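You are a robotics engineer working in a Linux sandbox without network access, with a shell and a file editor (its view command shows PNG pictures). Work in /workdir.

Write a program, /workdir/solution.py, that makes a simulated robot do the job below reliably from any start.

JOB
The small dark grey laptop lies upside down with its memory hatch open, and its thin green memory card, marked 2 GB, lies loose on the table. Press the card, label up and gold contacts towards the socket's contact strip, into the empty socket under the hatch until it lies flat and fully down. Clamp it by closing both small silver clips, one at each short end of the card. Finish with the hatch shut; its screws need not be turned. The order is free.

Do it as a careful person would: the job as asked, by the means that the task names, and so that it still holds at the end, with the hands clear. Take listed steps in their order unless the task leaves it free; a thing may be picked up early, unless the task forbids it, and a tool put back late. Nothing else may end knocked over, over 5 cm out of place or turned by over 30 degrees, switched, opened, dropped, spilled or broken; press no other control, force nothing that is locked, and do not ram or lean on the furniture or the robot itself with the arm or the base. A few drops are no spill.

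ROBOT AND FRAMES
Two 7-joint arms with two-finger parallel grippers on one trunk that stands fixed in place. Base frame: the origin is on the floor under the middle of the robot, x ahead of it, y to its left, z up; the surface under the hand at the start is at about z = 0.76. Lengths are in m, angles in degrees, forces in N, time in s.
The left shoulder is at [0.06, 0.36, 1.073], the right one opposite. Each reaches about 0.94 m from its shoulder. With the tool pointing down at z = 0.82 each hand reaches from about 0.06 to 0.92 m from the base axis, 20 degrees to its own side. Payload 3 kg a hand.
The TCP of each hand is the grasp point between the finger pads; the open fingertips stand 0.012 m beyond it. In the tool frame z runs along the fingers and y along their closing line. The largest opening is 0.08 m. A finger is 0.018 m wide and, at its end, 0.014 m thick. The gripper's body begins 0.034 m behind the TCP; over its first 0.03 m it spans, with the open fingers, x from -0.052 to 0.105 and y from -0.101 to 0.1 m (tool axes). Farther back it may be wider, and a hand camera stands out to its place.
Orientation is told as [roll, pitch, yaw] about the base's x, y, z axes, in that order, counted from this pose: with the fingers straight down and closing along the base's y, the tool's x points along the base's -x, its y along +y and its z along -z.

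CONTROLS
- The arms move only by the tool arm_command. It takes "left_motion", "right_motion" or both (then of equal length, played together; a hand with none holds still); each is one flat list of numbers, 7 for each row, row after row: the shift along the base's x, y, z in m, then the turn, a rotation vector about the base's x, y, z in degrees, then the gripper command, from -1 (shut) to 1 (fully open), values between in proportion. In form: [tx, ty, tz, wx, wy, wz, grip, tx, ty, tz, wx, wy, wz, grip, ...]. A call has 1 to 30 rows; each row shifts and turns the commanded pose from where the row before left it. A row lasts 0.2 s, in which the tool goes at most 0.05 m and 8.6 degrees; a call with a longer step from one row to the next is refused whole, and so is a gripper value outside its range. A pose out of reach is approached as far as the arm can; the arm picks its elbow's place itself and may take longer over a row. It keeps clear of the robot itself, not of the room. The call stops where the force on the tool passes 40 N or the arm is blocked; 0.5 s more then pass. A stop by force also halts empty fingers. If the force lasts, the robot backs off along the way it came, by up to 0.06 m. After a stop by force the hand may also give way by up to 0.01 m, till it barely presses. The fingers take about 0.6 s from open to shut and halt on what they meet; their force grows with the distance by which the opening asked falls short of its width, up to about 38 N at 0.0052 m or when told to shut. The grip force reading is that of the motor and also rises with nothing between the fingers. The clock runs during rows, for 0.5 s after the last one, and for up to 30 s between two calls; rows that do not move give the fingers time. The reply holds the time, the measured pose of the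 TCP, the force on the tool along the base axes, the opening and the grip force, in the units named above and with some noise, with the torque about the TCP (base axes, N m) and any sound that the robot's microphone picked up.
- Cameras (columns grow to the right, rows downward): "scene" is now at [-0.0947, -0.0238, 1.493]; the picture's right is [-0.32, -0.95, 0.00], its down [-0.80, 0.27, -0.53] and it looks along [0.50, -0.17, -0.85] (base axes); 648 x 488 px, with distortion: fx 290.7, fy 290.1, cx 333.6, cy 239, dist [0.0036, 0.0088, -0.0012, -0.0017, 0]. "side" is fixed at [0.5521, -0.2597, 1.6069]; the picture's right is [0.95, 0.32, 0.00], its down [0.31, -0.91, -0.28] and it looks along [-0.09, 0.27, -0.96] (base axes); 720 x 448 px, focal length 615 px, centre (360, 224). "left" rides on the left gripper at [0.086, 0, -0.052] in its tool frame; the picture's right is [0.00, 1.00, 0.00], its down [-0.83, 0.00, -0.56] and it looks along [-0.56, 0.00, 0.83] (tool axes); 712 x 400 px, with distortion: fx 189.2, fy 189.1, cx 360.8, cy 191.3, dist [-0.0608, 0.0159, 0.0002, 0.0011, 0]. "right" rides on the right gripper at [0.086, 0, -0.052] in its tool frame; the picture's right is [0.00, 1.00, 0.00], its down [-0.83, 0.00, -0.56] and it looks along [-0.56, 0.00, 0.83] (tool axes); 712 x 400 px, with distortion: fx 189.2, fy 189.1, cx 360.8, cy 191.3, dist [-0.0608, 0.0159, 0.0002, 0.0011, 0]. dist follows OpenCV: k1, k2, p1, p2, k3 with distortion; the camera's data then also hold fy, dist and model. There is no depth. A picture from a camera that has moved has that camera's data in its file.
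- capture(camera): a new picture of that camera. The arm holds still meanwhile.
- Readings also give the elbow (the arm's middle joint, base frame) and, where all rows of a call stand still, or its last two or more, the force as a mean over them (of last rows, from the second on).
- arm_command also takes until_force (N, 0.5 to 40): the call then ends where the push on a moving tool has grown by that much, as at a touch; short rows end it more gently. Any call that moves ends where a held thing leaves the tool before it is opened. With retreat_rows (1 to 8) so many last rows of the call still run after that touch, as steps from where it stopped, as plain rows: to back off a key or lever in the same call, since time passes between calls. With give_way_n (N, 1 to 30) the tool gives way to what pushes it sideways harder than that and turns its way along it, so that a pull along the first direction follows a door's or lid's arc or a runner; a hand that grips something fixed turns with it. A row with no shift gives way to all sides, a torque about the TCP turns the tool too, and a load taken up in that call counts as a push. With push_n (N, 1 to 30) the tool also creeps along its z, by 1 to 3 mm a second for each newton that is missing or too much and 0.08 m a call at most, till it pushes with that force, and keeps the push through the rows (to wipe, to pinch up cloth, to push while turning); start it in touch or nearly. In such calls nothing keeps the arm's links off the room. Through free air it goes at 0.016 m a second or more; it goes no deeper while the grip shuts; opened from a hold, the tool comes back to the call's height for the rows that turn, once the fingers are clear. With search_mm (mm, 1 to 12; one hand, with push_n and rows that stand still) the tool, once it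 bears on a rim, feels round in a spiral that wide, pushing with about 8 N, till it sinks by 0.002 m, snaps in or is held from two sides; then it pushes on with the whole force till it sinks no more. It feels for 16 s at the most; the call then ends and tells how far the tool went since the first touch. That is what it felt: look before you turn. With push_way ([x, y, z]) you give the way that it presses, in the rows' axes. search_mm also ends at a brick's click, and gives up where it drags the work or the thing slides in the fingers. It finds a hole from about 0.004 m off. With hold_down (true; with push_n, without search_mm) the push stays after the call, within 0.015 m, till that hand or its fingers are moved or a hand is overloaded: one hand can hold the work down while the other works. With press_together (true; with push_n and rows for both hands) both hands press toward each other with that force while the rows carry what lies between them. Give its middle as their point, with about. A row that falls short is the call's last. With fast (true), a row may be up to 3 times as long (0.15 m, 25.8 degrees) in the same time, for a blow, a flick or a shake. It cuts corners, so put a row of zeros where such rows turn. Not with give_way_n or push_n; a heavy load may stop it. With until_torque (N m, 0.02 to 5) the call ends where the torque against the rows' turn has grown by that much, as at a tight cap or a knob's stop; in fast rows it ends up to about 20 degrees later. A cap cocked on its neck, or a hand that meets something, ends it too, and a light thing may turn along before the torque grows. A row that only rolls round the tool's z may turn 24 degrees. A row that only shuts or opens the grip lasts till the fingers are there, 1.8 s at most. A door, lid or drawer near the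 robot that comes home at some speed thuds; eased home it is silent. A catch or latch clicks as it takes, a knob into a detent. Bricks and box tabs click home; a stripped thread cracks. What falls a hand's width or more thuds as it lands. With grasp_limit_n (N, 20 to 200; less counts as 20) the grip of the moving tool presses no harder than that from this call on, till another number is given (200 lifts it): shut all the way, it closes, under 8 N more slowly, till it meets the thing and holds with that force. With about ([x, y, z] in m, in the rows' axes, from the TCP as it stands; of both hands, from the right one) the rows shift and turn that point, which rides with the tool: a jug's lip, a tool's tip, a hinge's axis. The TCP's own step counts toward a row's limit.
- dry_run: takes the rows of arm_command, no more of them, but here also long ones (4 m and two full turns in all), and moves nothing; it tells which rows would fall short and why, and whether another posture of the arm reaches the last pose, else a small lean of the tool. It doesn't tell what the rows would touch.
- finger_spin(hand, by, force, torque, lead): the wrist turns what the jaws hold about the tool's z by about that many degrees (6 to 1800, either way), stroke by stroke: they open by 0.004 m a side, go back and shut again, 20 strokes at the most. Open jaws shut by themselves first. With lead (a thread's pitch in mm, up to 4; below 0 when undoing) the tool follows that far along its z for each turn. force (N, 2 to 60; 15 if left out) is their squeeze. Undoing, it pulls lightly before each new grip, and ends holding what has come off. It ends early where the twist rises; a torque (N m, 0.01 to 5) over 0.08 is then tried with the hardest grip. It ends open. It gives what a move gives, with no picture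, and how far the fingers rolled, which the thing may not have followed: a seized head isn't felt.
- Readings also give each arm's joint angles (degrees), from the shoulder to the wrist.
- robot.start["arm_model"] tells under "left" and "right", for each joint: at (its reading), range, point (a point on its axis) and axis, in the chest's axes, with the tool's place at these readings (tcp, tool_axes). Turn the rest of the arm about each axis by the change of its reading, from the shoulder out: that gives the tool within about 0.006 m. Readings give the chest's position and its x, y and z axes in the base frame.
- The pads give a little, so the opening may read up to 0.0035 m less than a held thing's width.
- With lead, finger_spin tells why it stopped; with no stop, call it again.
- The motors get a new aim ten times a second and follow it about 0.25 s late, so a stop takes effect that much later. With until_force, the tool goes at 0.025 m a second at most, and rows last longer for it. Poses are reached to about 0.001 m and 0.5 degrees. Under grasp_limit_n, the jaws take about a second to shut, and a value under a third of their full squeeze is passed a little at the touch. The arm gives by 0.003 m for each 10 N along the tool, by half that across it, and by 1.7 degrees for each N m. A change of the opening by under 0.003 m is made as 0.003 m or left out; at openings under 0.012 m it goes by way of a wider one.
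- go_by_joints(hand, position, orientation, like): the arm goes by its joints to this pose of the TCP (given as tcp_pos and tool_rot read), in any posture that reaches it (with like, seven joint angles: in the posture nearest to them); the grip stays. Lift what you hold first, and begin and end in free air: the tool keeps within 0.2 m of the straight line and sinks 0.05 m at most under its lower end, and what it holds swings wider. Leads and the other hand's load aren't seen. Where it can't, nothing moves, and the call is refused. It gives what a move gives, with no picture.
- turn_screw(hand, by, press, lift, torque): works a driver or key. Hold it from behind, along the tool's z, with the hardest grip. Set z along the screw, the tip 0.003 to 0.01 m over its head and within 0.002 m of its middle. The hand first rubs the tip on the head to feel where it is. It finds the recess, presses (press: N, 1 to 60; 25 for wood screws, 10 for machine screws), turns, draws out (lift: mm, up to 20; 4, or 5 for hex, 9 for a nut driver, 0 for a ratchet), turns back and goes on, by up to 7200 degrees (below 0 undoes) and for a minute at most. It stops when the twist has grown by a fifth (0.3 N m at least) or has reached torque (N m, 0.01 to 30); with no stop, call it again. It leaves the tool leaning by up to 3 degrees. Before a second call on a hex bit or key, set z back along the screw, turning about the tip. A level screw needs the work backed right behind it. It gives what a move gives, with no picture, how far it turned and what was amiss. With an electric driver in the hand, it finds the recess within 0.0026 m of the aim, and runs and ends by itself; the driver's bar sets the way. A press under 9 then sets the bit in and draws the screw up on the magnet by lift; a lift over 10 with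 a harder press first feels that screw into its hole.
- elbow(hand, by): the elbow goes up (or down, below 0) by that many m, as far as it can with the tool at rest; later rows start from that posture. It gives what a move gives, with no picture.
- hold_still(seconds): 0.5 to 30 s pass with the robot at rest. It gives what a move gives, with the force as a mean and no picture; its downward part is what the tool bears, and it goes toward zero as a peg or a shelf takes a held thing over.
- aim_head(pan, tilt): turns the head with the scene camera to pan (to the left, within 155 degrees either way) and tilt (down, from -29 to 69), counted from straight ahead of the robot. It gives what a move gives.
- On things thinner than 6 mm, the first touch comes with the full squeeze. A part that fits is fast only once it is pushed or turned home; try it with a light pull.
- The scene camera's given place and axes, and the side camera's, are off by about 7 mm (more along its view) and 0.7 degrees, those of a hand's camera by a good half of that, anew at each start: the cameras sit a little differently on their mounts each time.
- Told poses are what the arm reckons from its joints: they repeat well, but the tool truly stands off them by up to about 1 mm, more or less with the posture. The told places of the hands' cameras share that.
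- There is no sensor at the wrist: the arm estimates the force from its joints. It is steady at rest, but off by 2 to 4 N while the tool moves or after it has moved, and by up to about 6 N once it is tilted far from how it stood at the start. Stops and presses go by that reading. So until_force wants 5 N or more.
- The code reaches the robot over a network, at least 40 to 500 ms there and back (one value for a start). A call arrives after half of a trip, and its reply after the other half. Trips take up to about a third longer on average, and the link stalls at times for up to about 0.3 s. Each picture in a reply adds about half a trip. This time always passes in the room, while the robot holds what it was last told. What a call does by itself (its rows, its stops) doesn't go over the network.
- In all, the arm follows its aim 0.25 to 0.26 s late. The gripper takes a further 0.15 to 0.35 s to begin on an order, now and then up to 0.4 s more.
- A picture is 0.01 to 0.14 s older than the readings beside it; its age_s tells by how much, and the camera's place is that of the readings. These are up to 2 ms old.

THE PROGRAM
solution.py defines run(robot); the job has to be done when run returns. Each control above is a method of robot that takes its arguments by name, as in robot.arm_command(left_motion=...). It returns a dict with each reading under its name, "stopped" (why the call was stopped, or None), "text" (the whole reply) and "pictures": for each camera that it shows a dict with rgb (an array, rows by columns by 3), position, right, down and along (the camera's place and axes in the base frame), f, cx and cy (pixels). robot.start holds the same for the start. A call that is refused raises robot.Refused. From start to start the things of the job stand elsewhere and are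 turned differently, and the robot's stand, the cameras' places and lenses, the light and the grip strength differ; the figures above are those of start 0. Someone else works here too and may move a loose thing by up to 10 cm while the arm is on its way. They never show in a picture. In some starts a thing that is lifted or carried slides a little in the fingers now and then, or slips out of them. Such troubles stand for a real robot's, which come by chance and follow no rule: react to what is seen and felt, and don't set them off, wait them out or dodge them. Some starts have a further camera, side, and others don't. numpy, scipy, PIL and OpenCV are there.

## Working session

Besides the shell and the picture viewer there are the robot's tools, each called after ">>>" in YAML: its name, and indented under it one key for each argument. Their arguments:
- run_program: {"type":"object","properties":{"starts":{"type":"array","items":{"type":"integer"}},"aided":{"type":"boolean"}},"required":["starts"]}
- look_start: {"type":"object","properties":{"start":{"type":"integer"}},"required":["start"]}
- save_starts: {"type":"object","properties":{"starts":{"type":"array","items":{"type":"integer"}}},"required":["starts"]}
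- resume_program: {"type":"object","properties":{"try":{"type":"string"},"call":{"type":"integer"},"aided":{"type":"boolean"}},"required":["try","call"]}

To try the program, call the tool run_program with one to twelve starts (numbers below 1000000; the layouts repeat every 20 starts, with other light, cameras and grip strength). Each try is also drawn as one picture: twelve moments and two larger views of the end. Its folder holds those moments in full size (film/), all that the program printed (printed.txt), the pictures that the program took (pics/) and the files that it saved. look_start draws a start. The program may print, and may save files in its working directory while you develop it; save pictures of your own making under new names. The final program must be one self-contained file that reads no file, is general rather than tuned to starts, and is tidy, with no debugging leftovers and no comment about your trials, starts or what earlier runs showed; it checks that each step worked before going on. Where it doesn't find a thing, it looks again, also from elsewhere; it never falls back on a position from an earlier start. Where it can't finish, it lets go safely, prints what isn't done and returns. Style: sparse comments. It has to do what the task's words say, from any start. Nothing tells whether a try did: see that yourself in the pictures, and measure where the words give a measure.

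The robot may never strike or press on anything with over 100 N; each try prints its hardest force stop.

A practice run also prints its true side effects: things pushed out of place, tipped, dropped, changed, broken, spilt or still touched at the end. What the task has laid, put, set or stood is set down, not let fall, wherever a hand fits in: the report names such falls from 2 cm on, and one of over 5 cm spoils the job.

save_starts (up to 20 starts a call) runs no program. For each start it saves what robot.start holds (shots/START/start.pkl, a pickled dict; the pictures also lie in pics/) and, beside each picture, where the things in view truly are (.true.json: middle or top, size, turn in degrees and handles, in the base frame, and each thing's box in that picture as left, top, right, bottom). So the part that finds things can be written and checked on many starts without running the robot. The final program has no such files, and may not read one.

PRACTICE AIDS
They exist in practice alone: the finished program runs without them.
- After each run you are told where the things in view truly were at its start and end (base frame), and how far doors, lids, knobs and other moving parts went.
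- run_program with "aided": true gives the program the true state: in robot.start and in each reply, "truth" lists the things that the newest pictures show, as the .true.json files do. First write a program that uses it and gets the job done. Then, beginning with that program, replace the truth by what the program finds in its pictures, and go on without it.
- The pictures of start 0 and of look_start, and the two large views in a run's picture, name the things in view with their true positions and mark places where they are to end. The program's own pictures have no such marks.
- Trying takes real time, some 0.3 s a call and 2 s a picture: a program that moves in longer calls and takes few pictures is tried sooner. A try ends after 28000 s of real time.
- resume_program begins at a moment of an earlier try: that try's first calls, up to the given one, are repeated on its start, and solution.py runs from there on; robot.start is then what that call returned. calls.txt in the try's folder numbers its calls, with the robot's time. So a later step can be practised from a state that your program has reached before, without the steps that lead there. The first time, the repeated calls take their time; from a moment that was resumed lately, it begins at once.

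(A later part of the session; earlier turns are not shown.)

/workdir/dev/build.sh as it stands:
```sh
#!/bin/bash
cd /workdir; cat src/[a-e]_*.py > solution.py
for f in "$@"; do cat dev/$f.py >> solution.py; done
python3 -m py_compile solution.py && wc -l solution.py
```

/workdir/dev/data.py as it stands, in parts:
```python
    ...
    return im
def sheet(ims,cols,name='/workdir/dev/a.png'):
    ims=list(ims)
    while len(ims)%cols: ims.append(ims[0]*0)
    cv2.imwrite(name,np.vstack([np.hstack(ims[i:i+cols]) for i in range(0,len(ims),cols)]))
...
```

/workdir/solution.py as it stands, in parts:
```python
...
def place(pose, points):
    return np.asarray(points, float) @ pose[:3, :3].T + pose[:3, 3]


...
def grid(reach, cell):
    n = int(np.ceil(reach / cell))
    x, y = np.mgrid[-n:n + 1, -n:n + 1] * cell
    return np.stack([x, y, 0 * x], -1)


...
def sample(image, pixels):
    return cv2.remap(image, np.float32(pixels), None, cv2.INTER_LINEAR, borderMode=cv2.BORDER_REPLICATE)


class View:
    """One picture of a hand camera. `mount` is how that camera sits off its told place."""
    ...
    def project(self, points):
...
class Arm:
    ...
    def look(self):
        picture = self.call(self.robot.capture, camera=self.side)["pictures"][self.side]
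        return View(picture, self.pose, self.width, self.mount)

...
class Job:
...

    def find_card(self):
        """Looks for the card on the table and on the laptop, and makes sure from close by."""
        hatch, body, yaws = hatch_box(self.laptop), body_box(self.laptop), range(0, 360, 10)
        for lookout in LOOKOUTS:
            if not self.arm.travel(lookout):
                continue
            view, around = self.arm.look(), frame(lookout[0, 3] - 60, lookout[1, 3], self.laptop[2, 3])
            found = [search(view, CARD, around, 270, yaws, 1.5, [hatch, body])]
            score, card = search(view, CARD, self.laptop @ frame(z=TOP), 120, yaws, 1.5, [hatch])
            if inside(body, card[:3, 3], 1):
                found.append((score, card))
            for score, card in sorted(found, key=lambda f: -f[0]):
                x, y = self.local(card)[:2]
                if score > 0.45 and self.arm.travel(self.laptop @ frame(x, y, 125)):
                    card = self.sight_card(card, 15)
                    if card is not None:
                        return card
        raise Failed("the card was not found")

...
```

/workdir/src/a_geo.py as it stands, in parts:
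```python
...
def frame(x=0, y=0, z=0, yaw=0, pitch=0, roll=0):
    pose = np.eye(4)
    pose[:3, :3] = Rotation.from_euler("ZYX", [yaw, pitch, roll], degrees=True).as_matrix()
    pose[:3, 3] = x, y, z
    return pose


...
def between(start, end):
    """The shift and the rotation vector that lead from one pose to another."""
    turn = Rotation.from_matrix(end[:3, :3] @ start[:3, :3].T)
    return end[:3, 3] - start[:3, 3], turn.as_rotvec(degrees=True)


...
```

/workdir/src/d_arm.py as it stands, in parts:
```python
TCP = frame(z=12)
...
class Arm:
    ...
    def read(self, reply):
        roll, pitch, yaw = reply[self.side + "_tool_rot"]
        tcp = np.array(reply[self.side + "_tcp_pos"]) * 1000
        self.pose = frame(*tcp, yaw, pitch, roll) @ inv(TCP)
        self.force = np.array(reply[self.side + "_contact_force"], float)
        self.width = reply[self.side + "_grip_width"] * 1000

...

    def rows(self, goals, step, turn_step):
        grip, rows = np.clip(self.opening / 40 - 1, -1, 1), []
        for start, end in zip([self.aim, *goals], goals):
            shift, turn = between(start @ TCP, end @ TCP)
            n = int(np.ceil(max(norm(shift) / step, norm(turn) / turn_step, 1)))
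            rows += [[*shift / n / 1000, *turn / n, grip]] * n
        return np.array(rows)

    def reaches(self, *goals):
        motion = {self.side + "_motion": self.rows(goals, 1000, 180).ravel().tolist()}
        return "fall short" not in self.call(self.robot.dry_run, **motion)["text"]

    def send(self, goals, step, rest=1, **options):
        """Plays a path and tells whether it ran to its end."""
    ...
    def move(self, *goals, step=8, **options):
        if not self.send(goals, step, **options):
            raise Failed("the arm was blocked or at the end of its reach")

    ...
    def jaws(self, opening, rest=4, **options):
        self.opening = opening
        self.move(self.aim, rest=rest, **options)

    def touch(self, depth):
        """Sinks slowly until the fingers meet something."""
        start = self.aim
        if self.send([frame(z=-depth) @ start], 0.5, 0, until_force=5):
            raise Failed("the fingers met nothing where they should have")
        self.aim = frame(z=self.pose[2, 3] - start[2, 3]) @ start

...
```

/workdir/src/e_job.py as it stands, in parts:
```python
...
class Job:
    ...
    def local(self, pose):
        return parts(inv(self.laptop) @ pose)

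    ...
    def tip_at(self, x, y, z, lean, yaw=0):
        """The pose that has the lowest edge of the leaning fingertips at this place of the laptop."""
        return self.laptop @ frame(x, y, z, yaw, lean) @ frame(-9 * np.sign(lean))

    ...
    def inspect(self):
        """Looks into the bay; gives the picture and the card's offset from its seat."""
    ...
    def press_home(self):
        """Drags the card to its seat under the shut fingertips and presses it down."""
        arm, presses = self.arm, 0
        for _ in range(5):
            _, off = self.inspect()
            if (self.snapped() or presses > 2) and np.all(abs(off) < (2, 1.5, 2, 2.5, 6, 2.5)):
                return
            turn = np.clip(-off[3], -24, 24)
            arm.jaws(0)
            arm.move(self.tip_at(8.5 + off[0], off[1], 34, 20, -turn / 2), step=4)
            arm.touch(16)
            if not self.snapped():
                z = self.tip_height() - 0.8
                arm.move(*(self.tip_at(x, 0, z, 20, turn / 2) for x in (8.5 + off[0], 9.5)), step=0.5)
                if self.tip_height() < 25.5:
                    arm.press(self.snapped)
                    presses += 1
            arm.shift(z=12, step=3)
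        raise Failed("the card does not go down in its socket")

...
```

>>> resume_program:
  try: "032_start300"
  call: 4

```text
start 300: the program ran to its end; ended at 76 s after 18 calls; force stops 0; side effects: none; picture: runs/040_start300/film.png
truly, at the start (base frame, m): small laptop middle [0.57, -0.05, 0.773], turned 90.0 degrees; memory hatch middle [0.525, -0.05, 0.825], turned to 118.2 degrees (shut 0.0, open 120.0); kitchen scale middle [0.47, 0.23, 0.769], turned -90.0 degrees; kitchen scale tare button middle [0.384, 0.175, 0.779], slid to -0.0 (shut 0.0, open 0.002); drinking glass middle [0.68, 0.41, 0.815], turned 90.0 degrees; memory module middle [0.41, 0.0, 0.762], turned 90.0 degrees; water beaker middle [0.81, 0.42, 0.825], turned 90.0 degrees; microfibre cloth middle [0.899, 0.151, 0.763], its own corners [[1.076, -0.006, 0.763], [1.055, 0.317, 0.764], [0.732, 0.302, 0.763], [0.753, -0.02, 0.765]], 100% lying open; pliers middle [0.797, -0.167, 0.768], turned 100.0 degrees; spray bottle trigger middle [0.998, -0.281, 0.985], turned to -0.0 degrees (shut 0.0, open 20.0)
truly, at the end (base frame, m): small laptop middle [0.57, -0.05, 0.773], turned 90.0 degrees; memory hatch middle [0.525, -0.05, 0.825], turned to 118.2 degrees (shut 0.0, open 120.0); memory module middle [0.41, 0.0, 0.762], turned 90.0 degrees; kitchen scale tare button middle [0.384, 0.175, 0.779], slid to -0.0 (shut 0.0, open 0.002); kitchen scale middle [0.47, 0.23, 0.769], turned -90.0 degrees; drinking glass middle [0.68, 0.41, 0.815], turned 90.0 degrees; parts bin middle [0.65, 0.63, 0.797], turned 160.0 degrees; pliers middle [0.797, -0.167, 0.768], turned 100.0 degrees
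truly, parts that move: memory hatch turns from 0 (shut) to 120 (open) degrees: 118.2 at the start, 118.2 to 118.2 on the way, 118.2 at the end; kitchen scale tare button slides from 0 (shut) to 2 (open) mm: -0 at the start, -0 to -0 on the way, -0 at the end; spray bottle trigger turns from 0 (shut) to 20 (open) degrees: -0 at the start, -0 to -0 on the way, -0 at the end
y.06 [-0.8  2.7 -0.2] [0.0, 14.9, -0.1]
y.14 [0.4 2.9 0.3] [0.0, 14.9, -0.1]
y.46 [-0.2 14.9  0.2] [0.0, 14.9, -0.1]
y.54 [ 0.5 15.2 -0.3] [0.0, 14.9, -0.1]
rot.014 [-0.1  0.1  0. ] [0.0, 14.9, 0.4]
rot.014 [0. 0. 0.] [0.0, 14.9, 0.4]
rot.014 [0. 0. 0.] [0.0, 14.9, 0.9]
rot.014 [0. 0. 0.] [0.0, 14.9, 0.9]
```

```bash
cd /workdir && python3 - <<'EOF'
import re
p='src/d_arm.py'; s=open(p).read()
old=s[s.index("    def rows(self"):s.index("    def reaches(self")]
new='''    def rows(self, goals, step, turn_step):
        grip, rows = np.clip(self.opening / 40 - 1, -1, 1), []
        path = [pose @ TCP for pose in (self.aim, *goals)]
        for start, end in zip(path, path[1:]):
            shift, turn = between(start, end)
            n = int(np.ceil(max(norm(shift) / step, norm(turn) / turn_step, 1)))
            stops = np.linspace(start[:3, 3], end[:3, 3], n + 1).round(1)  # rows count in whole 0.1 mm
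            rows += [[*shift / 1000, *turn / n, grip] for shift in np.diff(stops, axis=0)]
        return np.array(rows)

'''
s=s.replace(old,new); open(p,'w').write(s)
p='src/e_job.py'; s=open(p).read()
s=s.replace('''        for _ in range(5):
            _, off = self.inspect()''','''        for sway in (0, 0, 1, -1, 0):
            _, off = self.inspect()''')
s=s.replace("self.tip_at(x, 0, z, 20, turn / 2)","self.tip_at(x, sway, z, 20, turn / 2)")
open(p,'w').write(s)
EOF
dev/build.sh trace
```

```text
797 solution.py
```

>>> run_program:
  starts: [700,701,702,703,704,705,706,707,708,709]

```text
start 700: the program ran to its end; ended at 218 s after 105 calls; force stops 0; side effects: none; picture: runs/041_start700/film.png
truly, at the start (base frame, m): small laptop middle [0.57, -0.05, 0.773], turned 90.0 degrees; left memory clip middle [0.572, -0.089, 0.782], turned to 65.0 degrees (shut 0.0, open 65.0); memory hatch middle [0.525, -0.05, 0.825], turned to 118.2 degrees (shut 0.0, open 120.0); kitchen scale middle [0.47, 0.23, 0.769], turned -90.0 degrees; drinking glass middle [0.68, 0.41, 0.815], turned 90.0 degrees; kitchen scale tare button middle [0.384, 0.175, 0.779], slid to -0.0 (shut 0.0, open 0.002); water beaker middle [0.81, 0.42, 0.825], turned 90.0 degrees; memory module middle [0.41, 0.0, 0.762], turned 90.0 degrees; microfibre cloth middle [0.899, 0.151, 0.763], its own corners [[1.076, -0.006, 0.763], [1.055, 0.317, 0.764], [0.732, 0.302, 0.763], [0.753, -0.02, 0.765]], 100% lying open; parts bin middle [0.65, 0.63, 0.797], turned 160.0 degrees
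truly, at the end (base frame, m): small laptop middle [0.571, -0.051, 0.773], turned 90.0 degrees; memory hatch middle [0.589, -0.051, 0.788], turned to 1.1 degrees (shut 0.0, open 120.0); memory module middle [0.581, -0.051, 0.782], turned 90.0 degrees; kitchen scale tare button middle [0.384, 0.175, 0.779], slid to -0.0 (shut 0.0, open 0.002); kitchen scale middle [0.47, 0.23, 0.769], turned -90.0 degrees; drinking glass middle [0.68, 0.41, 0.815], turned 90.0 degrees; pliers middle [0.797, -0.167, 0.768], turned 100.0 degrees; parts bin middle [0.65, 0.63, 0.797], turned 160.0 degrees
truly, parts that move: left memory clip turns from 0 (shut) to 65 (open) degrees: 65 at the start, 0 to 65 on the way, -0 at the end; memory hatch turns from 0 (shut) to 120 (open) degrees: 118.2 at the start, 1.1 to 119.1 on the way, 1.1 at the end; kitchen scale tare button slides from 0 (shut) to 2 (open) mm: -0 at the start, -0 to -0 on the way, -0 at the end; right memory clip turns from 0 (shut) to 65 (open) degrees: 65 at the start, -0 to 65 on the way, -0 at the end; left hatch screw turns from 0 (shut) to 1440 (open) degrees: -0 at the start, -0 to -0 on the way, 0 at the end; spray bottle trigger turns from 0 (shut) to 20 (open) degrees: -0 at the start, -0 to -0 on the way, -0 at the end; right hatch screw turns from 0 (shut) to 1440 (open) degrees: -0 at the start, -0 to -0 on the way, 0 at the end

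start 701: the program ran to its end; ended at 205 s after 107 calls; force stops 0; side effects: none; picture: runs/041_start701/film.png
truly, at the start (base frame, m): small laptop middle [0.47, 0.05, 0.773], turned 90.0 degrees; memory hatch middle [0.425, 0.05, 0.825], turned to 118.2 degrees (shut 0.0, open 120.0); drinking glass middle [0.58, 0.51, 0.815], turned 90.0 degrees; kitchen scale middle [0.37, 0.33, 0.769], turned -90.0 degrees; water beaker middle [0.71, 0.52, 0.825], turned 90.0 degrees; kitchen scale tare button middle [0.284, 0.275, 0.779], slid to -0.0 (shut 0.0, open 0.002); pliers middle [0.697, -0.068, 0.768], turned 100.0 degrees; microfibre cloth middle [0.799, 0.251, 0.763], its own corners [[0.976, 0.093, 0.763], [0.955, 0.416, 0.764], [0.633, 0.402, 0.763], [0.653, 0.08, 0.765]], 100% lying open; spray bottle trigger middle [0.898, -0.182, 0.985], turned to -0.0 degrees (shut 0.0, open 20.0); memory module middle [0.31, 0.1, 0.762], turned 90.0 degrees
truly, at the end (base frame, m): small laptop middle [0.47, 0.049, 0.773], turned 90.0 degrees; memory hatch middle [0.488, 0.049, 0.788], turned to 1.1 degrees (shut 0.0, open 120.0); left hatch screw middle [0.517, 0.009, 0.791], turned to 0.0 degrees (shut 0.0, open 1440.0); right hatch screw middle [0.517, 0.089, 0.791], turned to 0.0 degrees (shut 0.0, open 1440.0); memory module middle [0.48, 0.049, 0.782], turned 90.0 degrees; pliers middle [0.697, -0.068, 0.768], turned 100.0 degrees; spray bottle trigger middle [0.898, -0.182, 0.985], turned to -0.0 degrees (shut 0.0, open 20.0); spray bottle middle [0.88, -0.15, 0.895], turned 120.0 degrees; microfibre cloth middle [0.799, 0.251, 0.763], its own corners [[0.976, 0.093, 0.763], [0.955, 0.416, 0.764], [0.633, 0.402, 0.763],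 [0.653, 0.08, 0.765]], 100% lying open
truly, parts that move: memory hatch turns from 0 (shut) to 120 (open) degrees: 118.2 at the start, 1.1 to 118.8 on the way, 1.1 at the end; kitchen scale tare button slides from 0 (shut) to 2 (open) mm: -0 at the start, -0 to -0 on the way, -0 at the end; spray bottle trigger turns from 0 (shut) to 20 (open) degrees: -0 at the start, -0 to -0 on the way, -0 at the end; left memory clip turns from 0 (shut) to 65 (open) degrees: 65 at the start, -0 to 65 on the way, -0 at the end; right memory clip turns from 0 (shut) to 65 (open) degrees: 65 at the start, -0 to 65 on the way, -0 at the end; right hatch screw turns from 0 (shut) to 1440 (open) degrees: -0 at the start, -0 to -0 on the way, 0 at the end; left hatch screw turns from 0 (shut) to 1440 (open) degrees: -0 at the start, -0 to -0 on the way, 0 at the end

start 702: the program ran to its end; ended at 202 s after 107 calls; force stops 0; side effects: none; picture: runs/041_start702/film.png
truly, at the start (base frame, m): small laptop middle [0.57, 0.0, 0.773], turned 90.0 degrees; memory hatch middle [0.525, 0.0, 0.825], turned to 118.2 degrees (shut 0.0, open 120.0); kitchen scale middle [0.47, 0.28, 0.769], turned -90.0 degrees; kitchen scale tare button middle [0.384, 0.225, 0.779], slid to -0.0 (shut 0.0, open 0.002); memory module middle [0.41, 0.05, 0.762], turned 90.0 degrees; drinking glass middle [0.68, 0.46, 0.815], turned 90.0 degrees; pliers middle [0.797, -0.118, 0.768], turned 100.0 degrees; spray bottle trigger middle [0.998, -0.232, 0.985], turned to -0.0 degrees (shut 0.0, open 20.0); spray bottle middle [0.98, -0.2, 0.895], turned 120.0 degrees; water beaker middle [0.81, 0.47, 0.825], turned 90.0 degrees
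truly, at the end (base frame, m): small laptop middle [0.57, -0.001, 0.773], turned 90.0 degrees; memory hatch middle [0.588, -0.001, 0.788], turned to 1.1 degrees (shut 0.0, open 120.0); memory module middle [0.58, -0.001, 0.782], turned 90.0 degrees; kitchen scale tare button middle [0.384, 0.225, 0.779], slid to -0.0 (shut 0.0, open 0.002); kitchen scale middle [0.47, 0.28, 0.769], turned -90.0 degrees; drinking glass middle [0.68, 0.46, 0.815], turned 90.0 degrees; pliers middle [0.797, -0.118, 0.768], turned 100.0 degrees
truly, parts that move: memory hatch turns from 0 (shut) to 120 (open) degrees: 118.2 at the start, 1.1 to 119.2 on the way, 1.1 at the end; kitchen scale tare button slides from 0 (shut) to 2 (open) mm: -0 at the start, -0 to -0 on the way, -0 at the end; spray bottle trigger turns from 0 (shut) to 20 (open) degrees: -0 at the start, -0 to -0 on the way, -0 at the end; left memory clip turns from 0 (shut) to 65 (open) degrees: 65 at the start, -0 to 65 on the way, -0 at the end; right memory clip turns from 0 (shut) to 65 (open) degrees: 65 at the start, -0 to 65 on the way, -0 at the end; left hatch screw turns from 0 (shut) to 1440 (open) degrees: -0 at the start, -0 to -0 on the way, 0 at the end; right hatch screw turns from 0 (shut) to 1440 (open) degrees: -0 at the start, -0 to -0 on the way, 0 at the end

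start 703: the program ran to its end; ended at 218 s after 106 calls; force stops 0; side effects: none; picture: runs/041_start703/film.png
truly, at the start (base frame, m): small laptop middle [0.62, 0.0, 0.773], turned 90.0 degrees; memory hatch middle [0.575, 0.0, 0.825], turned to 118.2 degrees (shut 0.0, open 120.0); kitchen scale middle [0.52, 0.28, 0.769], turned -90.0 degrees; kitchen scale tare button middle [0.434, 0.225, 0.779], slid to -0.0 (shut 0.0, open 0.002); memory module middle [0.46, 0.05, 0.762], turned 90.0 degrees; drinking glass middle [0.73, 0.46, 0.815], turned 90.0 degrees; water beaker middle [0.86, 0.47, 0.825], turned 90.0 degrees; microfibre cloth middle [0.949, 0.201, 0.763], its own corners [[1.126, 0.043, 0.763], [1.105, 0.366, 0.764], [0.783, 0.352, 0.763], [0.803, 0.03, 0.765]], 100% lying open; pliers middle [0.847, -0.118, 0.768], turned 100.0 degrees
truly, at the end (base frame, m): small laptop middle [0.621, -0.001, 0.773], turned 90.0 degrees; memory hatch middle [0.638, -0.001, 0.788], turned to 1.1 degrees (shut 0.0, open 120.0); memory module middle [0.631, -0.001, 0.782], turned 89.0 degrees; kitchen scale tare button middle [0.434, 0.225, 0.779], slid to -0.0 (shut 0.0, open 0.002); kitchen scale middle [0.52, 0.28, 0.769], turned -90.0 degrees; drinking glass middle [0.73, 0.46, 0.815], turned 90.0 degrees; pliers middle [0.847, -0.118, 0.768], turned 100.0 degrees
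truly, parts that move: memory hatch turns from 0 (shut) to 120 (open) degrees: 118.2 at the start, 1.1 to 119.4 on the way, 1.1 at the end; kitchen scale tare button slides from 0 (shut) to 2 (open) mm: -0 at the start, -0 to -0 on the way, -0 at the end; left memory clip turns from 0 (shut) to 65 (open) degrees: 65 at the start, -0 to 65 on the way, -0 at the end; right memory clip turns from 0 (shut) to 65 (open) degrees: 65 at the start, -0 to 65 on the way, -0 at the end; left hatch screw turns from 0 (shut) to 1440 (open) degrees: -0 at the start, -0 to -0 on the way, 0 at the end; spray bottle trigger turns from 0 (shut) to 20 (open) degrees: -0 at the start, -0 to -0 on the way, -0 at the end; right hatch screw turns from 0 (shut) to 1440 (open) degrees: -0 at the start, -0 to -0 on the way, 0 at the end

start 704: the program ran to its end; ended at 215 s after 108 calls; force stops 0; side effects: none; picture: runs/041_start704/film.png
truly, at the start (base frame, m): small laptop middle [0.47, 0.05, 0.773], turned 90.0 degrees; right memory clip middle [0.472, 0.09, 0.782], turned to 65.0 degrees (shut 0.0, open 65.0); memory hatch middle [0.425, 0.05, 0.825], turned to 118.2 degrees (shut 0.0, open 120.0); pliers middle [0.697, -0.067, 0.768], turned 100.0 degrees; kitchen scale middle [0.37, 0.33, 0.769], turned -90.0 degrees; spray bottle trigger middle [0.898, -0.181, 0.985], turned to -0.0 degrees (shut 0.0, open 20.0); kitchen scale tare button middle [0.284, 0.275, 0.779], slid to -0.0 (shut 0.0, open 0.002); drinking glass middle [0.58, 0.51, 0.815], turned 90.0 degrees; spray bottle middle [0.88, -0.15, 0.895], turned 120.0 degrees; memory module middle [0.31, 0.1, 0.762], turned 90.0 degrees; microfibre cloth middle [0.799, 0.251, 0.763],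 its own corners [[0.976, 0.094, 0.763], [0.955, 0.417, 0.764], [0.632, 0.402, 0.763], [0.653, 0.08, 0.765]], 100% lying open; water beaker middle [0.71, 0.52, 0.825], turned 90.0 degrees
truly, at the end (base frame, m): small laptop middle [0.472, 0.048, 0.773], turned 90.0 degrees; memory hatch middle [0.49, 0.048, 0.788], turned to 1.1 degrees (shut 0.0, open 120.0); left hatch screw middle [0.519, 0.008, 0.791], turned to 0.0 degrees (shut 0.0, open 1440.0); right hatch screw middle [0.519, 0.088, 0.791], turned to 0.0 degrees (shut 0.0, open 1440.0); memory module middle [0.482, 0.048, 0.782], turned 90.0 degrees; pliers middle [0.697, -0.067, 0.768], turned 100.0 degrees; spray bottle trigger middle [0.898, -0.181, 0.985], turned to -0.0 degrees (shut 0.0, open 20.0); spray bottle middle [0.88, -0.15, 0.895], turned 120.0 degrees; microfibre cloth middle [0.799, 0.251, 0.763], its own corners [[0.976, 0.094, 0.763], [0.955, 0.417, 0.764], [0.632, 0.402, 0.763], [0.653, 0.08, 0.765]], 100% lying open
truly, parts that move: right memory clip turns from 0 (shut) to 65 (open) degrees: 65 at the start, -0 to 65 on the way, 0 at the end; memory hatch turns from 0 (shut) to 120 (open) degrees: 118.2 at the start, 1.1 to 119.7 on the way, 1.1 at the end; spray bottle trigger turns from 0 (shut) to 20 (open) degrees: -0 at the start, -0 to -0 on the way, -0 at the end; kitchen scale tare button slides from 0 (shut) to 2 (open) mm: -0 at the start, -0 to -0 on the way, -0 at the end; left memory clip turns from 0 (shut) to 65 (open) degrees: 65 at the start, 0 to 65 on the way, 0 at the end; left hatch screw turns from 0 (shut) to 1440 (open) degrees: -0 at the start, -0 to -0 on the way, 0 at the end; right hatch screw turns from 0 (shut) to 1440 (open) degrees: -0 at the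 start, -0 to -0 on the way, 0 at the end

start 705: the program ran to its end; ended at 223 s after 107 calls; force stops 0; side effects: none; picture: runs/041_start705/film.png
truly, at the start (base frame, m): small laptop middle [0.57, -0.05, 0.773], turned 90.0 degrees; right memory clip middle [0.572, -0.01, 0.782], turned to 65.0 degrees (shut 0.0, open 65.0); memory hatch middle [0.525, -0.05, 0.825], turned to 118.2 degrees (shut 0.0, open 120.0); kitchen scale middle [0.47, 0.23, 0.769], turned -90.0 degrees; kitchen scale tare button middle [0.384, 0.175, 0.779], slid to -0.0 (shut 0.0, open 0.002); memory module middle [0.41, 0.0, 0.762], turned 90.0 degrees; drinking glass middle [0.68, 0.41, 0.815], turned 90.0 degrees
truly, at the end (base frame, m): small laptop middle [0.574, -0.051, 0.773], turned 90.0 degrees; right memory clip middle [0.576, -0.015, 0.784], turned to -0.0 degrees (shut 0.0, open 65.0); memory hatch middle [0.591, -0.051, 0.788], turned to 1.1 degrees (shut 0.0, open 120.0); memory module middle [0.584, -0.051, 0.782], turned 90.0 degrees; kitchen scale tare button middle [0.384, 0.175, 0.779], slid to -0.0 (shut 0.0, open 0.002); kitchen scale middle [0.47, 0.23, 0.769], turned -90.0 degrees; drinking glass middle [0.68, 0.41, 0.815], turned 90.0 degrees; pliers middle [0.797, -0.168, 0.768], turned 100.0 degrees; parts bin middle [0.65, 0.63, 0.797], turned 160.0 degrees
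truly, parts that move: right memory clip turns from 0 (shut) to 65 (open) degrees: 65 at the start, -0 to 65 on the way, -0 at the end; memory hatch turns from 0 (shut) to 120 (open) degrees: 118.2 at the start, 1.1 to 119.7 on the way, 1.1 at the end; kitchen scale tare button slides from 0 (shut) to 2 (open) mm: -0 at the start, -0 to -0 on the way, -0 at the end; left memory clip turns from 0 (shut) to 65 (open) degrees: 65 at the start, -0 to 65 on the way, -0 at the end; left hatch screw turns from 0 (shut) to 1440 (open) degrees: -0 at the start, -0 to -0 on the way, 0 at the end; spray bottle trigger turns from 0 (shut) to 20 (open) degrees: -0 at the start, -0 to -0 on the way, -0 at the end; right hatch screw turns from 0 (shut) to 1440 (open) degrees: -0 at the start, -0 to -0 on the way, 0 at the end

start 706: the program ran to its end; ended at 183 s after 105 calls; force stops 0; side effects: none; picture: runs/041_start706/film.png
truly, at the start (base frame, m): small laptop middle [0.52, -0.1, 0.773], turned 90.0 degrees; memory hatch middle [0.475, -0.1, 0.825], turned to 118.2 degrees (shut 0.0, open 120.0); kitchen scale middle [0.42, 0.18, 0.769], turned -90.0 degrees; drinking glass middle [0.63, 0.36, 0.815], turned 90.0 degrees; pliers middle [0.747, -0.217, 0.768], turned 100.0 degrees; kitchen scale tare button middle [0.334, 0.125, 0.779], slid to -0.0 (shut 0.0, open 0.002); water beaker middle [0.76, 0.37, 0.825], turned 90.0 degrees; microfibre cloth middle [0.849, 0.101, 0.763], its own corners [[1.026, -0.056, 0.763], [1.005, 0.267, 0.764], [0.682, 0.252, 0.763], [0.703, -0.07, 0.765]], 100% lying open; spray bottle trigger middle [0.948, -0.331, 0.985], turned to -0.0 degrees (shut 0.0, open 20.0); memory module middle [0.36, -0.05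, 0.762], turned 90.0 degrees; spray bottle middle [0.93, -0.3, 0.895], turned 120.0 degrees
truly, at the end (base frame, m): small laptop middle [0.521, -0.1, 0.773], turned 90.0 degrees; memory hatch middle [0.539, -0.1, 0.788], turned to 1.1 degrees (shut 0.0, open 120.0); memory module middle [0.531, -0.1, 0.782], turned 90.0 degrees; kitchen scale middle [0.42, 0.18, 0.769], turned -90.0 degrees; kitchen scale tare button middle [0.334, 0.125, 0.779], slid to -0.0 (shut 0.0, open 0.002); drinking glass middle [0.63, 0.36, 0.815], turned 90.0 degrees; parts bin middle [0.6, 0.58, 0.797], turned 160.0 degrees; pliers middle [0.747, -0.217, 0.768], turned 100.0 degrees; microfibre cloth middle [0.849, 0.101, 0.763], its own corners [[1.026, -0.056, 0.763], [1.005, 0.267, 0.764], [0.682, 0.252, 0.763], [0.703, -0.07, 0.765]], 100% lying open; water beaker middle [0.76, 0.37, 0.825], turned 90.0 degrees
truly, parts that move: memory hatch turns from 0 (shut) to 120 (open) degrees: 118.2 at the start, 1.1 to 118.9 on the way, 1.1 at the end; kitchen scale tare button slides from 0 (shut) to 2 (open) mm: -0 at the start, -0 to -0 on the way, -0 at the end; spray bottle trigger turns from 0 (shut) to 20 (open) degrees: -0 at the start, -0 to -0 on the way, -0 at the end; left memory clip turns from 0 (shut) to 65 (open) degrees: 65 at the start, -0 to 65 on the way, 0 at the end; right memory clip turns from 0 (shut) to 65 (open) degrees: 65 at the start, 0.3 to 65 on the way, 0.3 at the end; left hatch screw turns from 0 (shut) to 1440 (open) degrees: -0 at the start, -0 to -0 on the way, 0 at the end; right hatch screw turns from 0 (shut) to 1440 (open) degrees: -0 at the start, -0 to -0 on the way, 0 at the end

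start 707: the program ran to its end; ended at 185 s after 108 calls; force stops 0; side effects: none; picture: runs/041_start707/film.png
truly, at the start (base frame, m): small laptop middle [0.47, 0.05, 0.773], turned 90.0 degrees; left memory clip middle [0.472, 0.011, 0.782], turned to 65.0 degrees (shut 0.0, open 65.0); right memory clip middle [0.472, 0.09, 0.782], turned to 65.0 degrees (shut 0.0, open 65.0); memory hatch middle [0.425, 0.05, 0.825], turned to 118.2 degrees (shut 0.0, open 120.0); spray bottle trigger middle [0.898, -0.181, 0.985], turned to -0.0 degrees (shut 0.0, open 20.0); pliers middle [0.697, -0.067, 0.768], turned 100.0 degrees; spray bottle middle [0.88, -0.15, 0.895], turned 120.0 degrees; kitchen scale middle [0.37, 0.33, 0.769], turned -90.0 degrees; drinking glass middle [0.58, 0.51, 0.815], turned 90.0 degrees; kitchen scale tare button middle [0.284, 0.275, 0.779], slid to -0.0 (shut 0.0, open 0.002); microfibre cloth middle [0.799, 0.251, 0.763], its own corners [[0.976, 0.094, 0.763], [0.955, 0.417, 0.764], [0.632, 0.402, 0.763], [0.653, 0.08, 0.765]], 100% lying open; water beaker middle [0.71, 0.52, 0.825], turned 90.0 degrees; memory module middle [0.31, 0.1, 0.762], turned 90.0 degrees
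truly, at the end (base frame, m): small laptop middle [0.471, 0.049, 0.773], turned 90.0 degrees; memory hatch middle [0.489, 0.049, 0.788], turned to 1.1 degrees (shut 0.0, open 120.0); left hatch screw middle [0.518, 0.009, 0.791], turned to 0.0 degrees (shut 0.0, open 1440.0); right hatch screw middle [0.518, 0.089, 0.791], turned to 0.0 degrees (shut 0.0, open 1440.0); memory module middle [0.481, 0.049, 0.782], turned 90.0 degrees; pliers middle [0.697, -0.067, 0.768], turned 100.0 degrees; spray bottle trigger middle [0.898, -0.181, 0.985], turned to -0.0 degrees (shut 0.0, open 20.0); spray bottle middle [0.88, -0.15, 0.895], turned 120.0 degrees; microfibre cloth middle [0.799, 0.251, 0.763], its own corners [[0.976, 0.094, 0.763], [0.955, 0.417, 0.764], [0.632, 0.402, 0.763], [0.653, 0.08, 0.765]], 100% lying open
truly, parts that move: left memory clip turns from 0 (shut) to 65 (open) degrees: 65 at the start, -0 to 65 on the way, -0 at the end; right memory clip turns from 0 (shut) to 65 (open) degrees: 65 at the start, -0 to 65 on the way, 0 at the end; memory hatch turns from 0 (shut) to 120 (open) degrees: 118.2 at the start, 1.1 to 119.1 on the way, 1.1 at the end; spray bottle trigger turns from 0 (shut) to 20 (open) degrees: -0 at the start, -0 to -0 on the way, -0 at the end; kitchen scale tare button slides from 0 (shut) to 2 (open) mm: -0 at the start, -0 to -0 on the way, -0 at the end; left hatch screw turns from 0 (shut) to 1440 (open) degrees: -0 at the start, -0 to -0 on the way, 0 at the end; right hatch screw turns from 0 (shut) to 1440 (open) degrees: -0 at the start, -0 to -0 on the way, 0 at the end

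start 708: the program ran to its end; ended at 176 s after 105 calls; force stops 0; side effects: none; picture: runs/041_start708/film.png
truly, at the start (base frame, m): small laptop middle [0.52, 0.05, 0.773], turned 90.0 degrees; right memory clip middle [0.522, 0.09, 0.782], turned to 65.0 degrees (shut 0.0, open 65.0); memory hatch middle [0.475, 0.05, 0.825], turned to 118.2 degrees (shut 0.0, open 120.0); pliers middle [0.747, -0.067, 0.768], turned 100.0 degrees; kitchen scale middle [0.42, 0.33, 0.769], turned -90.0 degrees; drinking glass middle [0.63, 0.51, 0.815], turned 90.0 degrees; kitchen scale tare button middle [0.334, 0.275, 0.779], slid to -0.0 (shut 0.0, open 0.002); water beaker middle [0.76, 0.52, 0.825], turned 90.0 degrees; memory module middle [0.36, 0.1, 0.762], turned 90.0 degrees; spray bottle trigger middle [0.948, -0.181, 0.985], turned to -0.0 degrees (shut 0.0, open 20.0); microfibre cloth middle [0.849, 0.251, 0.763], its own corners [[1.026, 0.094, 0.763], [1.005, 0.417, 0.764], [0.682, 0.402, 0.763], [0.703, 0.08, 0.765]], 100% lying open; spray bottle middle [0.93, -0.15, 0.895], turned 120.0 degrees
truly, at the end (base frame, m): small laptop middle [0.521, 0.049, 0.773], turned 90.0 degrees; memory hatch middle [0.539, 0.049, 0.788], turned to 1.1 degrees (shut 0.0, open 120.0); left hatch screw middle [0.568, 0.009, 0.791], turned to 0.0 degrees (shut 0.0, open 1440.0); memory module middle [0.531, 0.049, 0.782], turned 90.0 degrees; right hatch screw middle [0.568, 0.089, 0.791], turned to 0.0 degrees (shut 0.0, open 1440.0); pliers middle [0.747, -0.067, 0.768], turned 100.0 degrees; kitchen scale tare button middle [0.334, 0.275, 0.779], slid to -0.0 (shut 0.0, open 0.002); kitchen scale middle [0.42, 0.33, 0.769], turned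 -90.0 degrees; spray bottle trigger middle [0.948, -0.181, 0.985], turned to -0.0 degrees (shut 0.0, open 20.0); spray bottle middle [0.93, -0.15, 0.895], turned 120.0 degrees
truly, parts that move: right memory clip turns from 0 (shut) to 65 (open) degrees: 65 at the start, -0 to 65 on the way, -0 at the end; memory hatch turns from 0 (shut) to 120 (open) degrees: 118.2 at the start, 1.1 to 119 on the way, 1.1 at the end; kitchen scale tare button slides from 0 (shut) to 2 (open) mm: -0 at the start, -0 to -0 on the way, -0 at the end; spray bottle trigger turns from 0 (shut) to 20 (open) degrees: -0 at the start, -0 to -0 on the way, -0 at the end; left memory clip turns from 0 (shut) to 65 (open) degrees: 65 at the start, -0 to 65 on the way, -0 at the end; left hatch screw turns from 0 (shut) to 1440 (open) degrees: -0 at the start, -0 to -0 on the way, 0 at the end; right hatch screw turns from 0 (shut) to 1440 (open) degrees: -0 at the start, -0 to -0 on the way, 0 at the end

start 709: the program ran to its end; ended at 198 s after 109 calls; force stops 0; side effects: none; picture: runs/041_start709/film.png
truly, at the start (base frame, m): small laptop middle [0.57, 0.05, 0.773], turned 90.0 degrees; memory hatch middle [0.525, 0.05, 0.825], turned to 118.2 degrees (shut 0.0, open 120.0); kitchen scale middle [0.47, 0.33, 0.769], turned -90.0 degrees; kitchen scale tare button middle [0.384, 0.275, 0.779], slid to -0.0 (shut 0.0, open 0.002); drinking glass middle [0.68, 0.51, 0.815], turned 90.0 degrees; pliers middle [0.797, -0.068, 0.768], turned 100.0 degrees; memory module middle [0.41, 0.1, 0.762], turned 90.0 degrees; water beaker middle [0.81, 0.52, 0.825], turned 90.0 degrees; microfibre cloth middle [0.899, 0.251, 0.763], its own corners [[1.076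, 0.093, 0.763], [1.055, 0.416, 0.764], [0.733, 0.402, 0.763], [0.753, 0.08, 0.765]], 100% lying open; spray bottle middle [0.98, -0.15, 0.895], turned 120.0 degrees
truly, at the end (base frame, m): small laptop middle [0.573, 0.048, 0.773], turned 90.0 degrees; memory hatch middle [0.591, 0.048, 0.788], turned to 1.1 degrees (shut 0.0, open 120.0); left hatch screw middle [0.62, 0.008, 0.791], turned to 0.0 degrees (shut 0.0, open 1440.0); memory module middle [0.583, 0.048, 0.782], turned 89.0 degrees; right hatch screw middle [0.62, 0.088, 0.791], turned to 0.0 degrees (shut 0.0, open 1440.0); pliers middle [0.797, -0.068, 0.768], turned 100.0 degrees; kitchen scale tare button middle [0.384, 0.275, 0.779], slid to -0.0 (shut 0.0, open 0.002); kitchen scale middle [0.47, 0.33, 0.769], turned -90.0 degrees
truly, parts that move: memory hatch turns from 0 (shut) to 120 (open) degrees: 118.2 at the start, 1.1 to 119.4 on the way, 1.1 at the end; kitchen scale tare button slides from 0 (shut) to 2 (open) mm: -0 at the start, -0 to -0 on the way, -0 at the end; left memory clip turns from 0 (shut) to 65 (open) degrees: 65 at the start, -0 to 65 on the way, -0 at the end; right memory clip turns from 0 (shut) to 65 (open) degrees: 65 at the start, -0 to 65 on the way, -0 at the end; left hatch screw turns from 0 (shut) to 1440 (open) degrees: -0 at the start, -0 to -0 on the way, 0 at the end; right hatch screw turns from 0 (shut) to 1440 (open) degrees: 0 at the start, 0 to 0 on the way, 0 at the end
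```

```bash
cd /workdir && python3 dev/sum.py 041 | sed 's/  */ /g'; for d in runs/041_start*; do echo $d $(grep -E "^ +t[0-9.]+ inspect" $d/verbose.txt | sed 's/.*inspect \[//; s/\].*//' | awk '$3<60{printf "(%s,%s) ", $1,$2}') $(grep "  carry_low\|t[0-9.]* carry_low" $d/verbose.txt | wc -l); done
```

```text
041_start700 Tr picks [(-169, 51)] held [(7.9, -0.3, -0.0), (7.8, -2.0, 2.2)] insp 4 [-0.9 -0.2 0.7 -0.4 0.4 0. ] minsh 0.77 0.81 F6 Scc [29.85] 
041_start701 Tl picks [(-168, 51)] held [(8.6, -0.2, 0.0), (8.2, -0.1, -0.6)] insp 4 [-0.8 0.2 0.8 -1. 0.1 -0.7] minsh 0.73 0.93 F9 Scc [30.06] 
041_start702 Tr picks [(-168, 51)] held [(8.0, -0.5, -0.0), (8.8, -0.6, 0.2)] insp 4 [-1.2 0.1 -0.2 -0.3 -2.2 0.2] minsh 0.75 0.75 F9 Scc [29.76] 
041_start703 Tr picks [(-167, 50)] held [(7.3, -0.5, 0.0), (7.8, -0.5, 0.2)] insp 4 [-0.7 0. -0.2 -0.8 -1.8 -0. ] minsh 0.83 0.79 F11 Scc [30.06] 
041_start704 Tl picks [(-168, 50)] held [(7.4, -0.5, -0.0), (8.1, -0.4, -2.5)] insp 4 [-1.1 -0.3 1.3 -0.5 0.6 -0.3] minsh 0.83 0.79 F10 Scc [29.76] 
041_start705 Tr picks [(-169, 50)] held [(8.3, -0.6, 0.0), (8.4, -0.7, -0.1)] insp 4 [-4.3 -0.2 -0.5 -0.4 -2.9 -0.1] minsh 0.66 0.86 F8 Scc [29.98] 
041_start706 Tr picks [(-169, 50)] held [(8.6, -0.5, -0.0), (8.8, -0.6, -1.6)] insp 4 [-0.6 0.4 -0.2 -0.1 -1.6 0.3] minsh 0.84 0.82 F8 Scc [30.25] 
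041_start707 Tl picks [(-169, 51)] held [(8.8, -0.1, -0.0), (8.1, -0.3, 0.3)] insp 4 [-1.2 -0.2 0.5 -1.1 -2. -1.1] minsh 0.76 0.73 F8 Scc [29.67] 
041_start708 Tl picks [(-169, 50)] held [(8.6, -0.2, 0.0), (7.5, -1.6, 4.8)] insp 4 [-1.1 0.1 0.9 -0.5 -0. -0.8] minsh 0.77 0.81 F6 Scc [29.86] 
041_start709 Tl picks [(-168, 50)] held [(7.7, -0.6, 0.0), (7.8, -0.7, 0.2)] insp 4 [-1.3 -0.1 -0.1 -1. -2.5 0.4] minsh 0.77 0.85 F14 Scc [29.96] 
runs/041_start700 (4.63,-0.49) (4.66,0.03) (5.12,0.01) (4.73,-0.72) 2
runs/041_start701 (4.78,-0.07) (4.7,-0.09) (4.52,-0.04) (4.82,-0.07) 2
runs/041_start702 (5.32,0.32) (5.02,0.15) (4.97,0.17) (4.78,0.09) 2
runs/041_start703 (4.74,-0.5) (5.39,-0.06) (4.86,-0.29) (4.82,0.7) 2
runs/041_start704 (5.08,-0.78) (4.75,-0.35) (4.87,0.04) (4.3,-0.15) 2
runs/041_start705 (4.48,0.32) (4.25,0.08) (4.13,0.21) (4.01,-0.01) 0
runs/041_start706 (4.83,0.57) (4.88,0.37) (4.9,0.4) (5.1,0.72) 2
runs/041_start707 (5.02,-0.2) (4.99,-0.43) (4.95,-0.21) (4.37,-0.06) 2
runs/041_start708 (4.96,-0.09) (4.5,-0.61) (4.5,-0.9) (4.74,-0.4) 2
runs/041_start709 (4.87,0.01) (5.07,-0.27) (5.28,-0.3) (5.43,-0.05) 2
```

View /workdir/runs/041_start709/film.png

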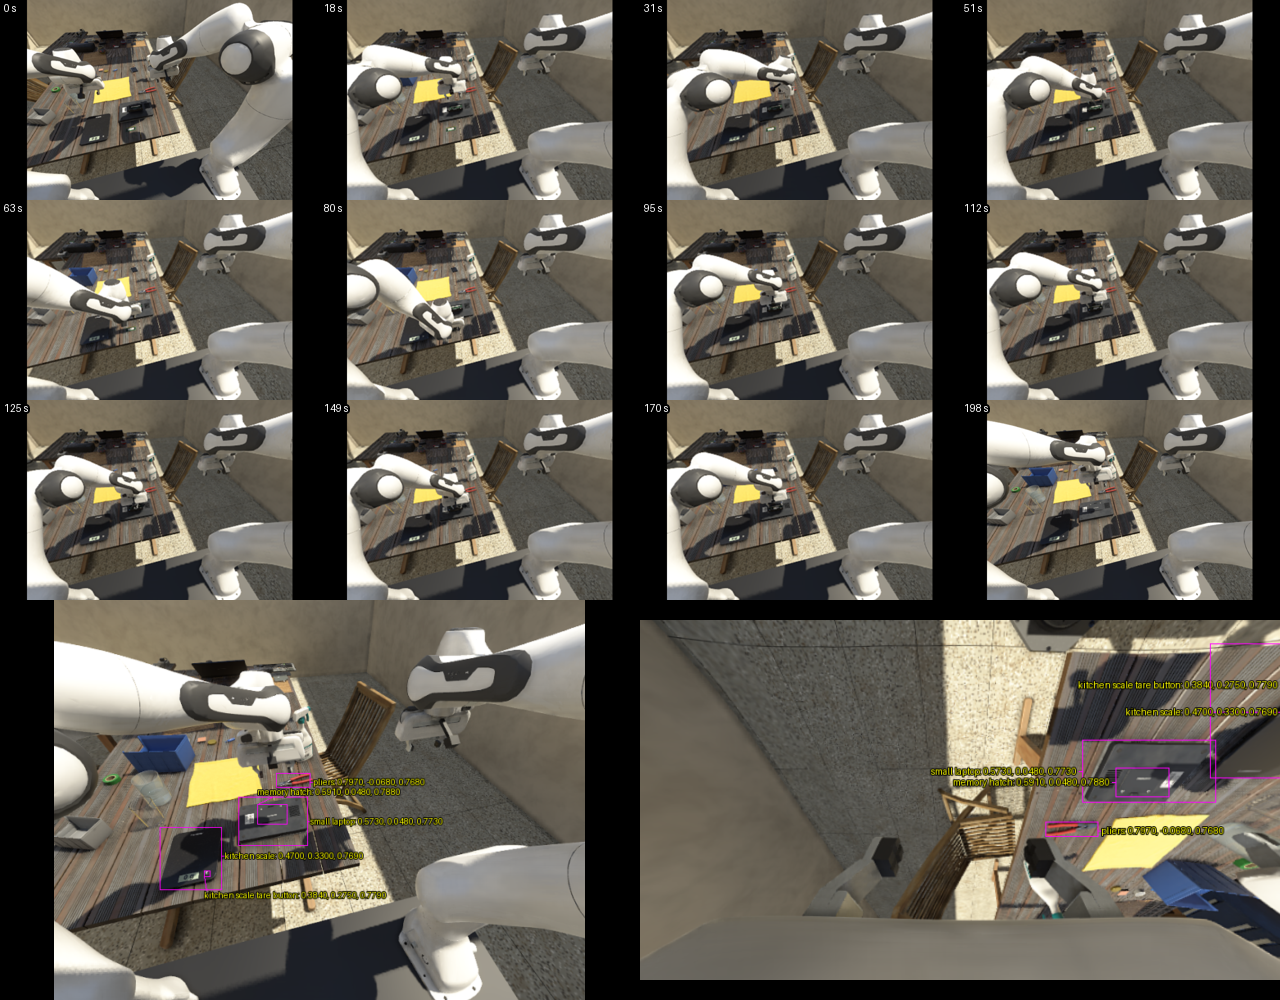

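```bash
cd /workdir && cat > dev/edge.py <<'EOF'
import sys,pickle,numpy as np,cv2
sys.path.insert(0,'/workdir'); import solution as S
from solution import *
out=[]
for run in sys.argv[1:]:
    LOG=pickle.load(open(f'/workdir/runs/{run}/log.pkl','rb'))
    who,o=[e for e in LOG if e[0]=='find_card'][0]
    side=list(o['pictures'])[0]
    v=View(o['pictures'][side],o['hand'],o['width'],o['mount']); L=o['laptop']
    g=grid(400,1.5); px=v.project(place(L,g))
    im=np.ascontiguousarray(sample(np.ascontiguousarray(o['pictures'][side]['rgb']),px)[::-1,::-1]); n=im.shape[0]//2
    for k in range(-400,401,100):
        c=int(n-k/1.5); cv2.line(im,(c,0),(c,2*n),(255,255,0),1); cv2.line(im,(0,c),(2*n,c),(255,255,0),1)
        cv2.putText(im,str(k),(c+2,12),0,0.4,(255,0,0)); cv2.putText(im,str(k),(2,c-2),0,0.4,(255,0,0))
    out.append(im)
cv2.imwrite('/workdir/dev/a.png',np.hstack(out)[...,::-1])
EOF
python3 dev/edge.py 041_start709 041_start706; grep -n "carry_low" -A2 runs/041_start705/verbose.txt | cut -c1-200 | head; grep -n "NO" runs/041_start705/verbose.txt
```

```text
58:   look 13 carry_low [-120.25  500.6   350.18   -0.      0.1     0.  ] w80.0 
59-   search laptop 0.34 [-15. -90.   0.   0.   0.  -0.]
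60-      t92.3 lay_in [-168.18   49.6   124.58    0.2     0.1     0.  ] F [ 0.6 -0.2  0.2] w66.7 
```

View /workdir/dev/a.png

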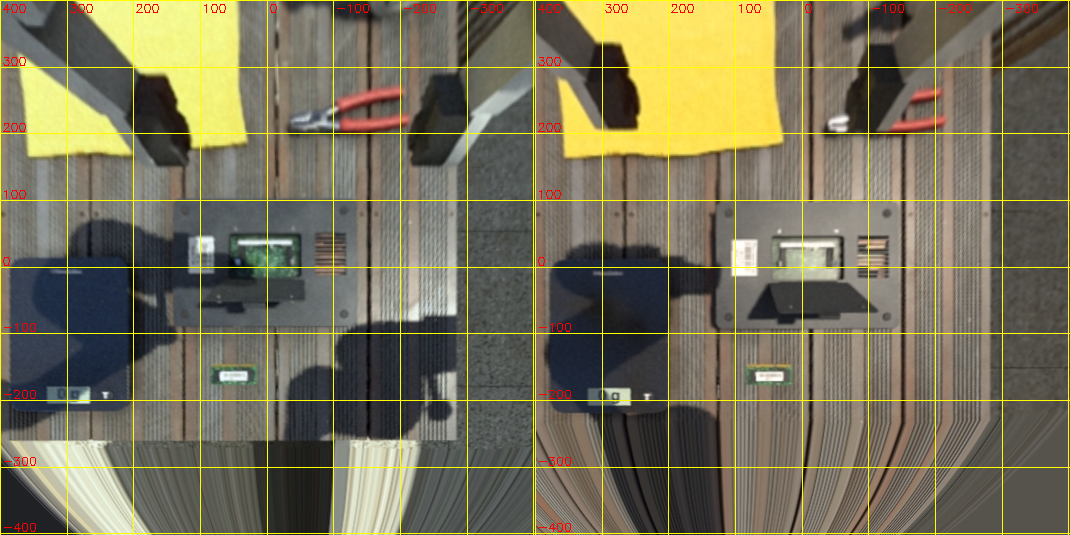

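```bash
cd /workdir && tail -22 runs/041_start700/verbose.txt | cut -c1-170; tail -14 runs/041_start700/calls.txt; grep "calibrate True" runs/041_start700/verbose.txt
```

```text
      t182.2 close_clip [-5.57 11.34 29.56 -0.06 15.1  -0.2 ] F [ 0.7  1.6 -1.5] w39.9 
      t184.1 close_clip [-5.57 11.44 39.06 -0.06 15.1  -0.2 ] F [-1.7 -1.5 -2.2] w39.9 
      t186.2 inspect [ 4.73 -0.72 47.77  0.14 20.    0.1 ] F [-1.6  1.5 -1.2] w80.2 
   look 21 inspect [ 4.73 -0.72 47.77  0.14 20.    0.1 ] w80.2 
   search card 0.72 [ 8.   0.  22.3 -0.   0.   0. ]
   fit card share 1.00 n84 [ 9.19  0.   21.09 -0.83  0.18 -0.54]
   fit laptop share 0.84 n101 [ 0.12 -0.08  0.   -0.06 -0.    0.  ]
   inspect [-0.93  0.09  0.79 -0.77  0.18 -0.54]
   clip_shut True
   clip_shut True
      t189.7 shut_hatch [  5.11   0.05 124.67   0.    20.    -0.  ] F [ 0.6  0.6 -1.7] w42.2 
      t192.1 shut_hatch [-99.81  -0.48 124.95   0.2    0.1    0.1 ] F [ 0.6 -1.4 -1.2] w42.2 
      t194.4 shut_hatch [-100.33   -0.1    81.75    0.3     0.2    -0.  ] F [-1.4  0.   0.1] w42.2 
      t201.3 shut_hatch [12.16  0.22 64.95  0.2   0.3  -0.  ] F [-1.2 -0.1  0.7] w42.2 
      t204.0 shut_hatch [25.17  0.01 34.95  0.2   0.2  -0.  ] F [-0.3  0.3 -0.9] w42.2 
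      t207.9 shut_hatch [25.27 -0.19 29.85  0.2   0.2  -0.  ] F [-0.6  0.2  0.3] w42.2 stopped in row 15 (right hand): touch
      t209.3 shut_hatch [25.47 -0.19 31.15  0.2   0.2  -0.  ] F [ 0.  -0.1  0.8] w42.2 
      t212.2 shut_hatch [ 25.07  -0.39 124.75   0.2    0.2   -0.  ] F [-0.3 -0.9 -1.7] w80.2 
      t214.3 shut_hatch [110.16  -0.13 124.65   0.2    0.3   -0.  ] F [-0.9  0.2  0.5] w80.2 
   look 22 shut_hatch [110.16  -0.13 124.65   0.2    0.3   -0.  ] w80.2 
   fit card share 0.21 n18 [ 9.76  0.6  20.3   0.12  0.    0.  ]
      t217.9 withdraw [-31.66  51.34 260.16  -0.4   15.1    0.2 ] F [ 0.1 -1.1 -2.3] w80.2 
92 189.7 s arm_command
93 190.1 s dry_run
94 192.1 s arm_command
95 194.4 s arm_command
96 201.3 s arm_command
97 204.0 s arm_command
98 207.9 s arm_command
99 209.3 s arm_command
100 212.2 s arm_command
101 212.6 s dry_run
102 214.3 s arm_command
103 214.7 s capture
104 215.4 s dry_run
105 217.9 s arm_command
   calibrate True right mount [ 0.18  0.32 -4.12 -0.17  0.23  0.04] L [570.14 -49.86 760.05   0.07   0.     0.  ]
```

```bash
cd /workdir && cat > dev/x2.py <<'EOF'


def run(robot):
    job=Job(robot); arm=job.arm=job.right; L=job.laptop=frame(571,-51,760.05)
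    arm.move(frame(z=6)@arm.aim); arm.jaws(0)
    arm.move(L@frame(46,0,38)); arm.touch(14); print(job.local(arm.pose).round(2),arm.force)
    for i in range(7):
        arm.send([frame(z=-1.5)@arm.aim],1,3); print(job.local(arm.pose).round(2),arm.force,arm.heard)
    arm.shift(z=40)
EOF
dev/build.sh x2
```

```text
747 solution.py
```

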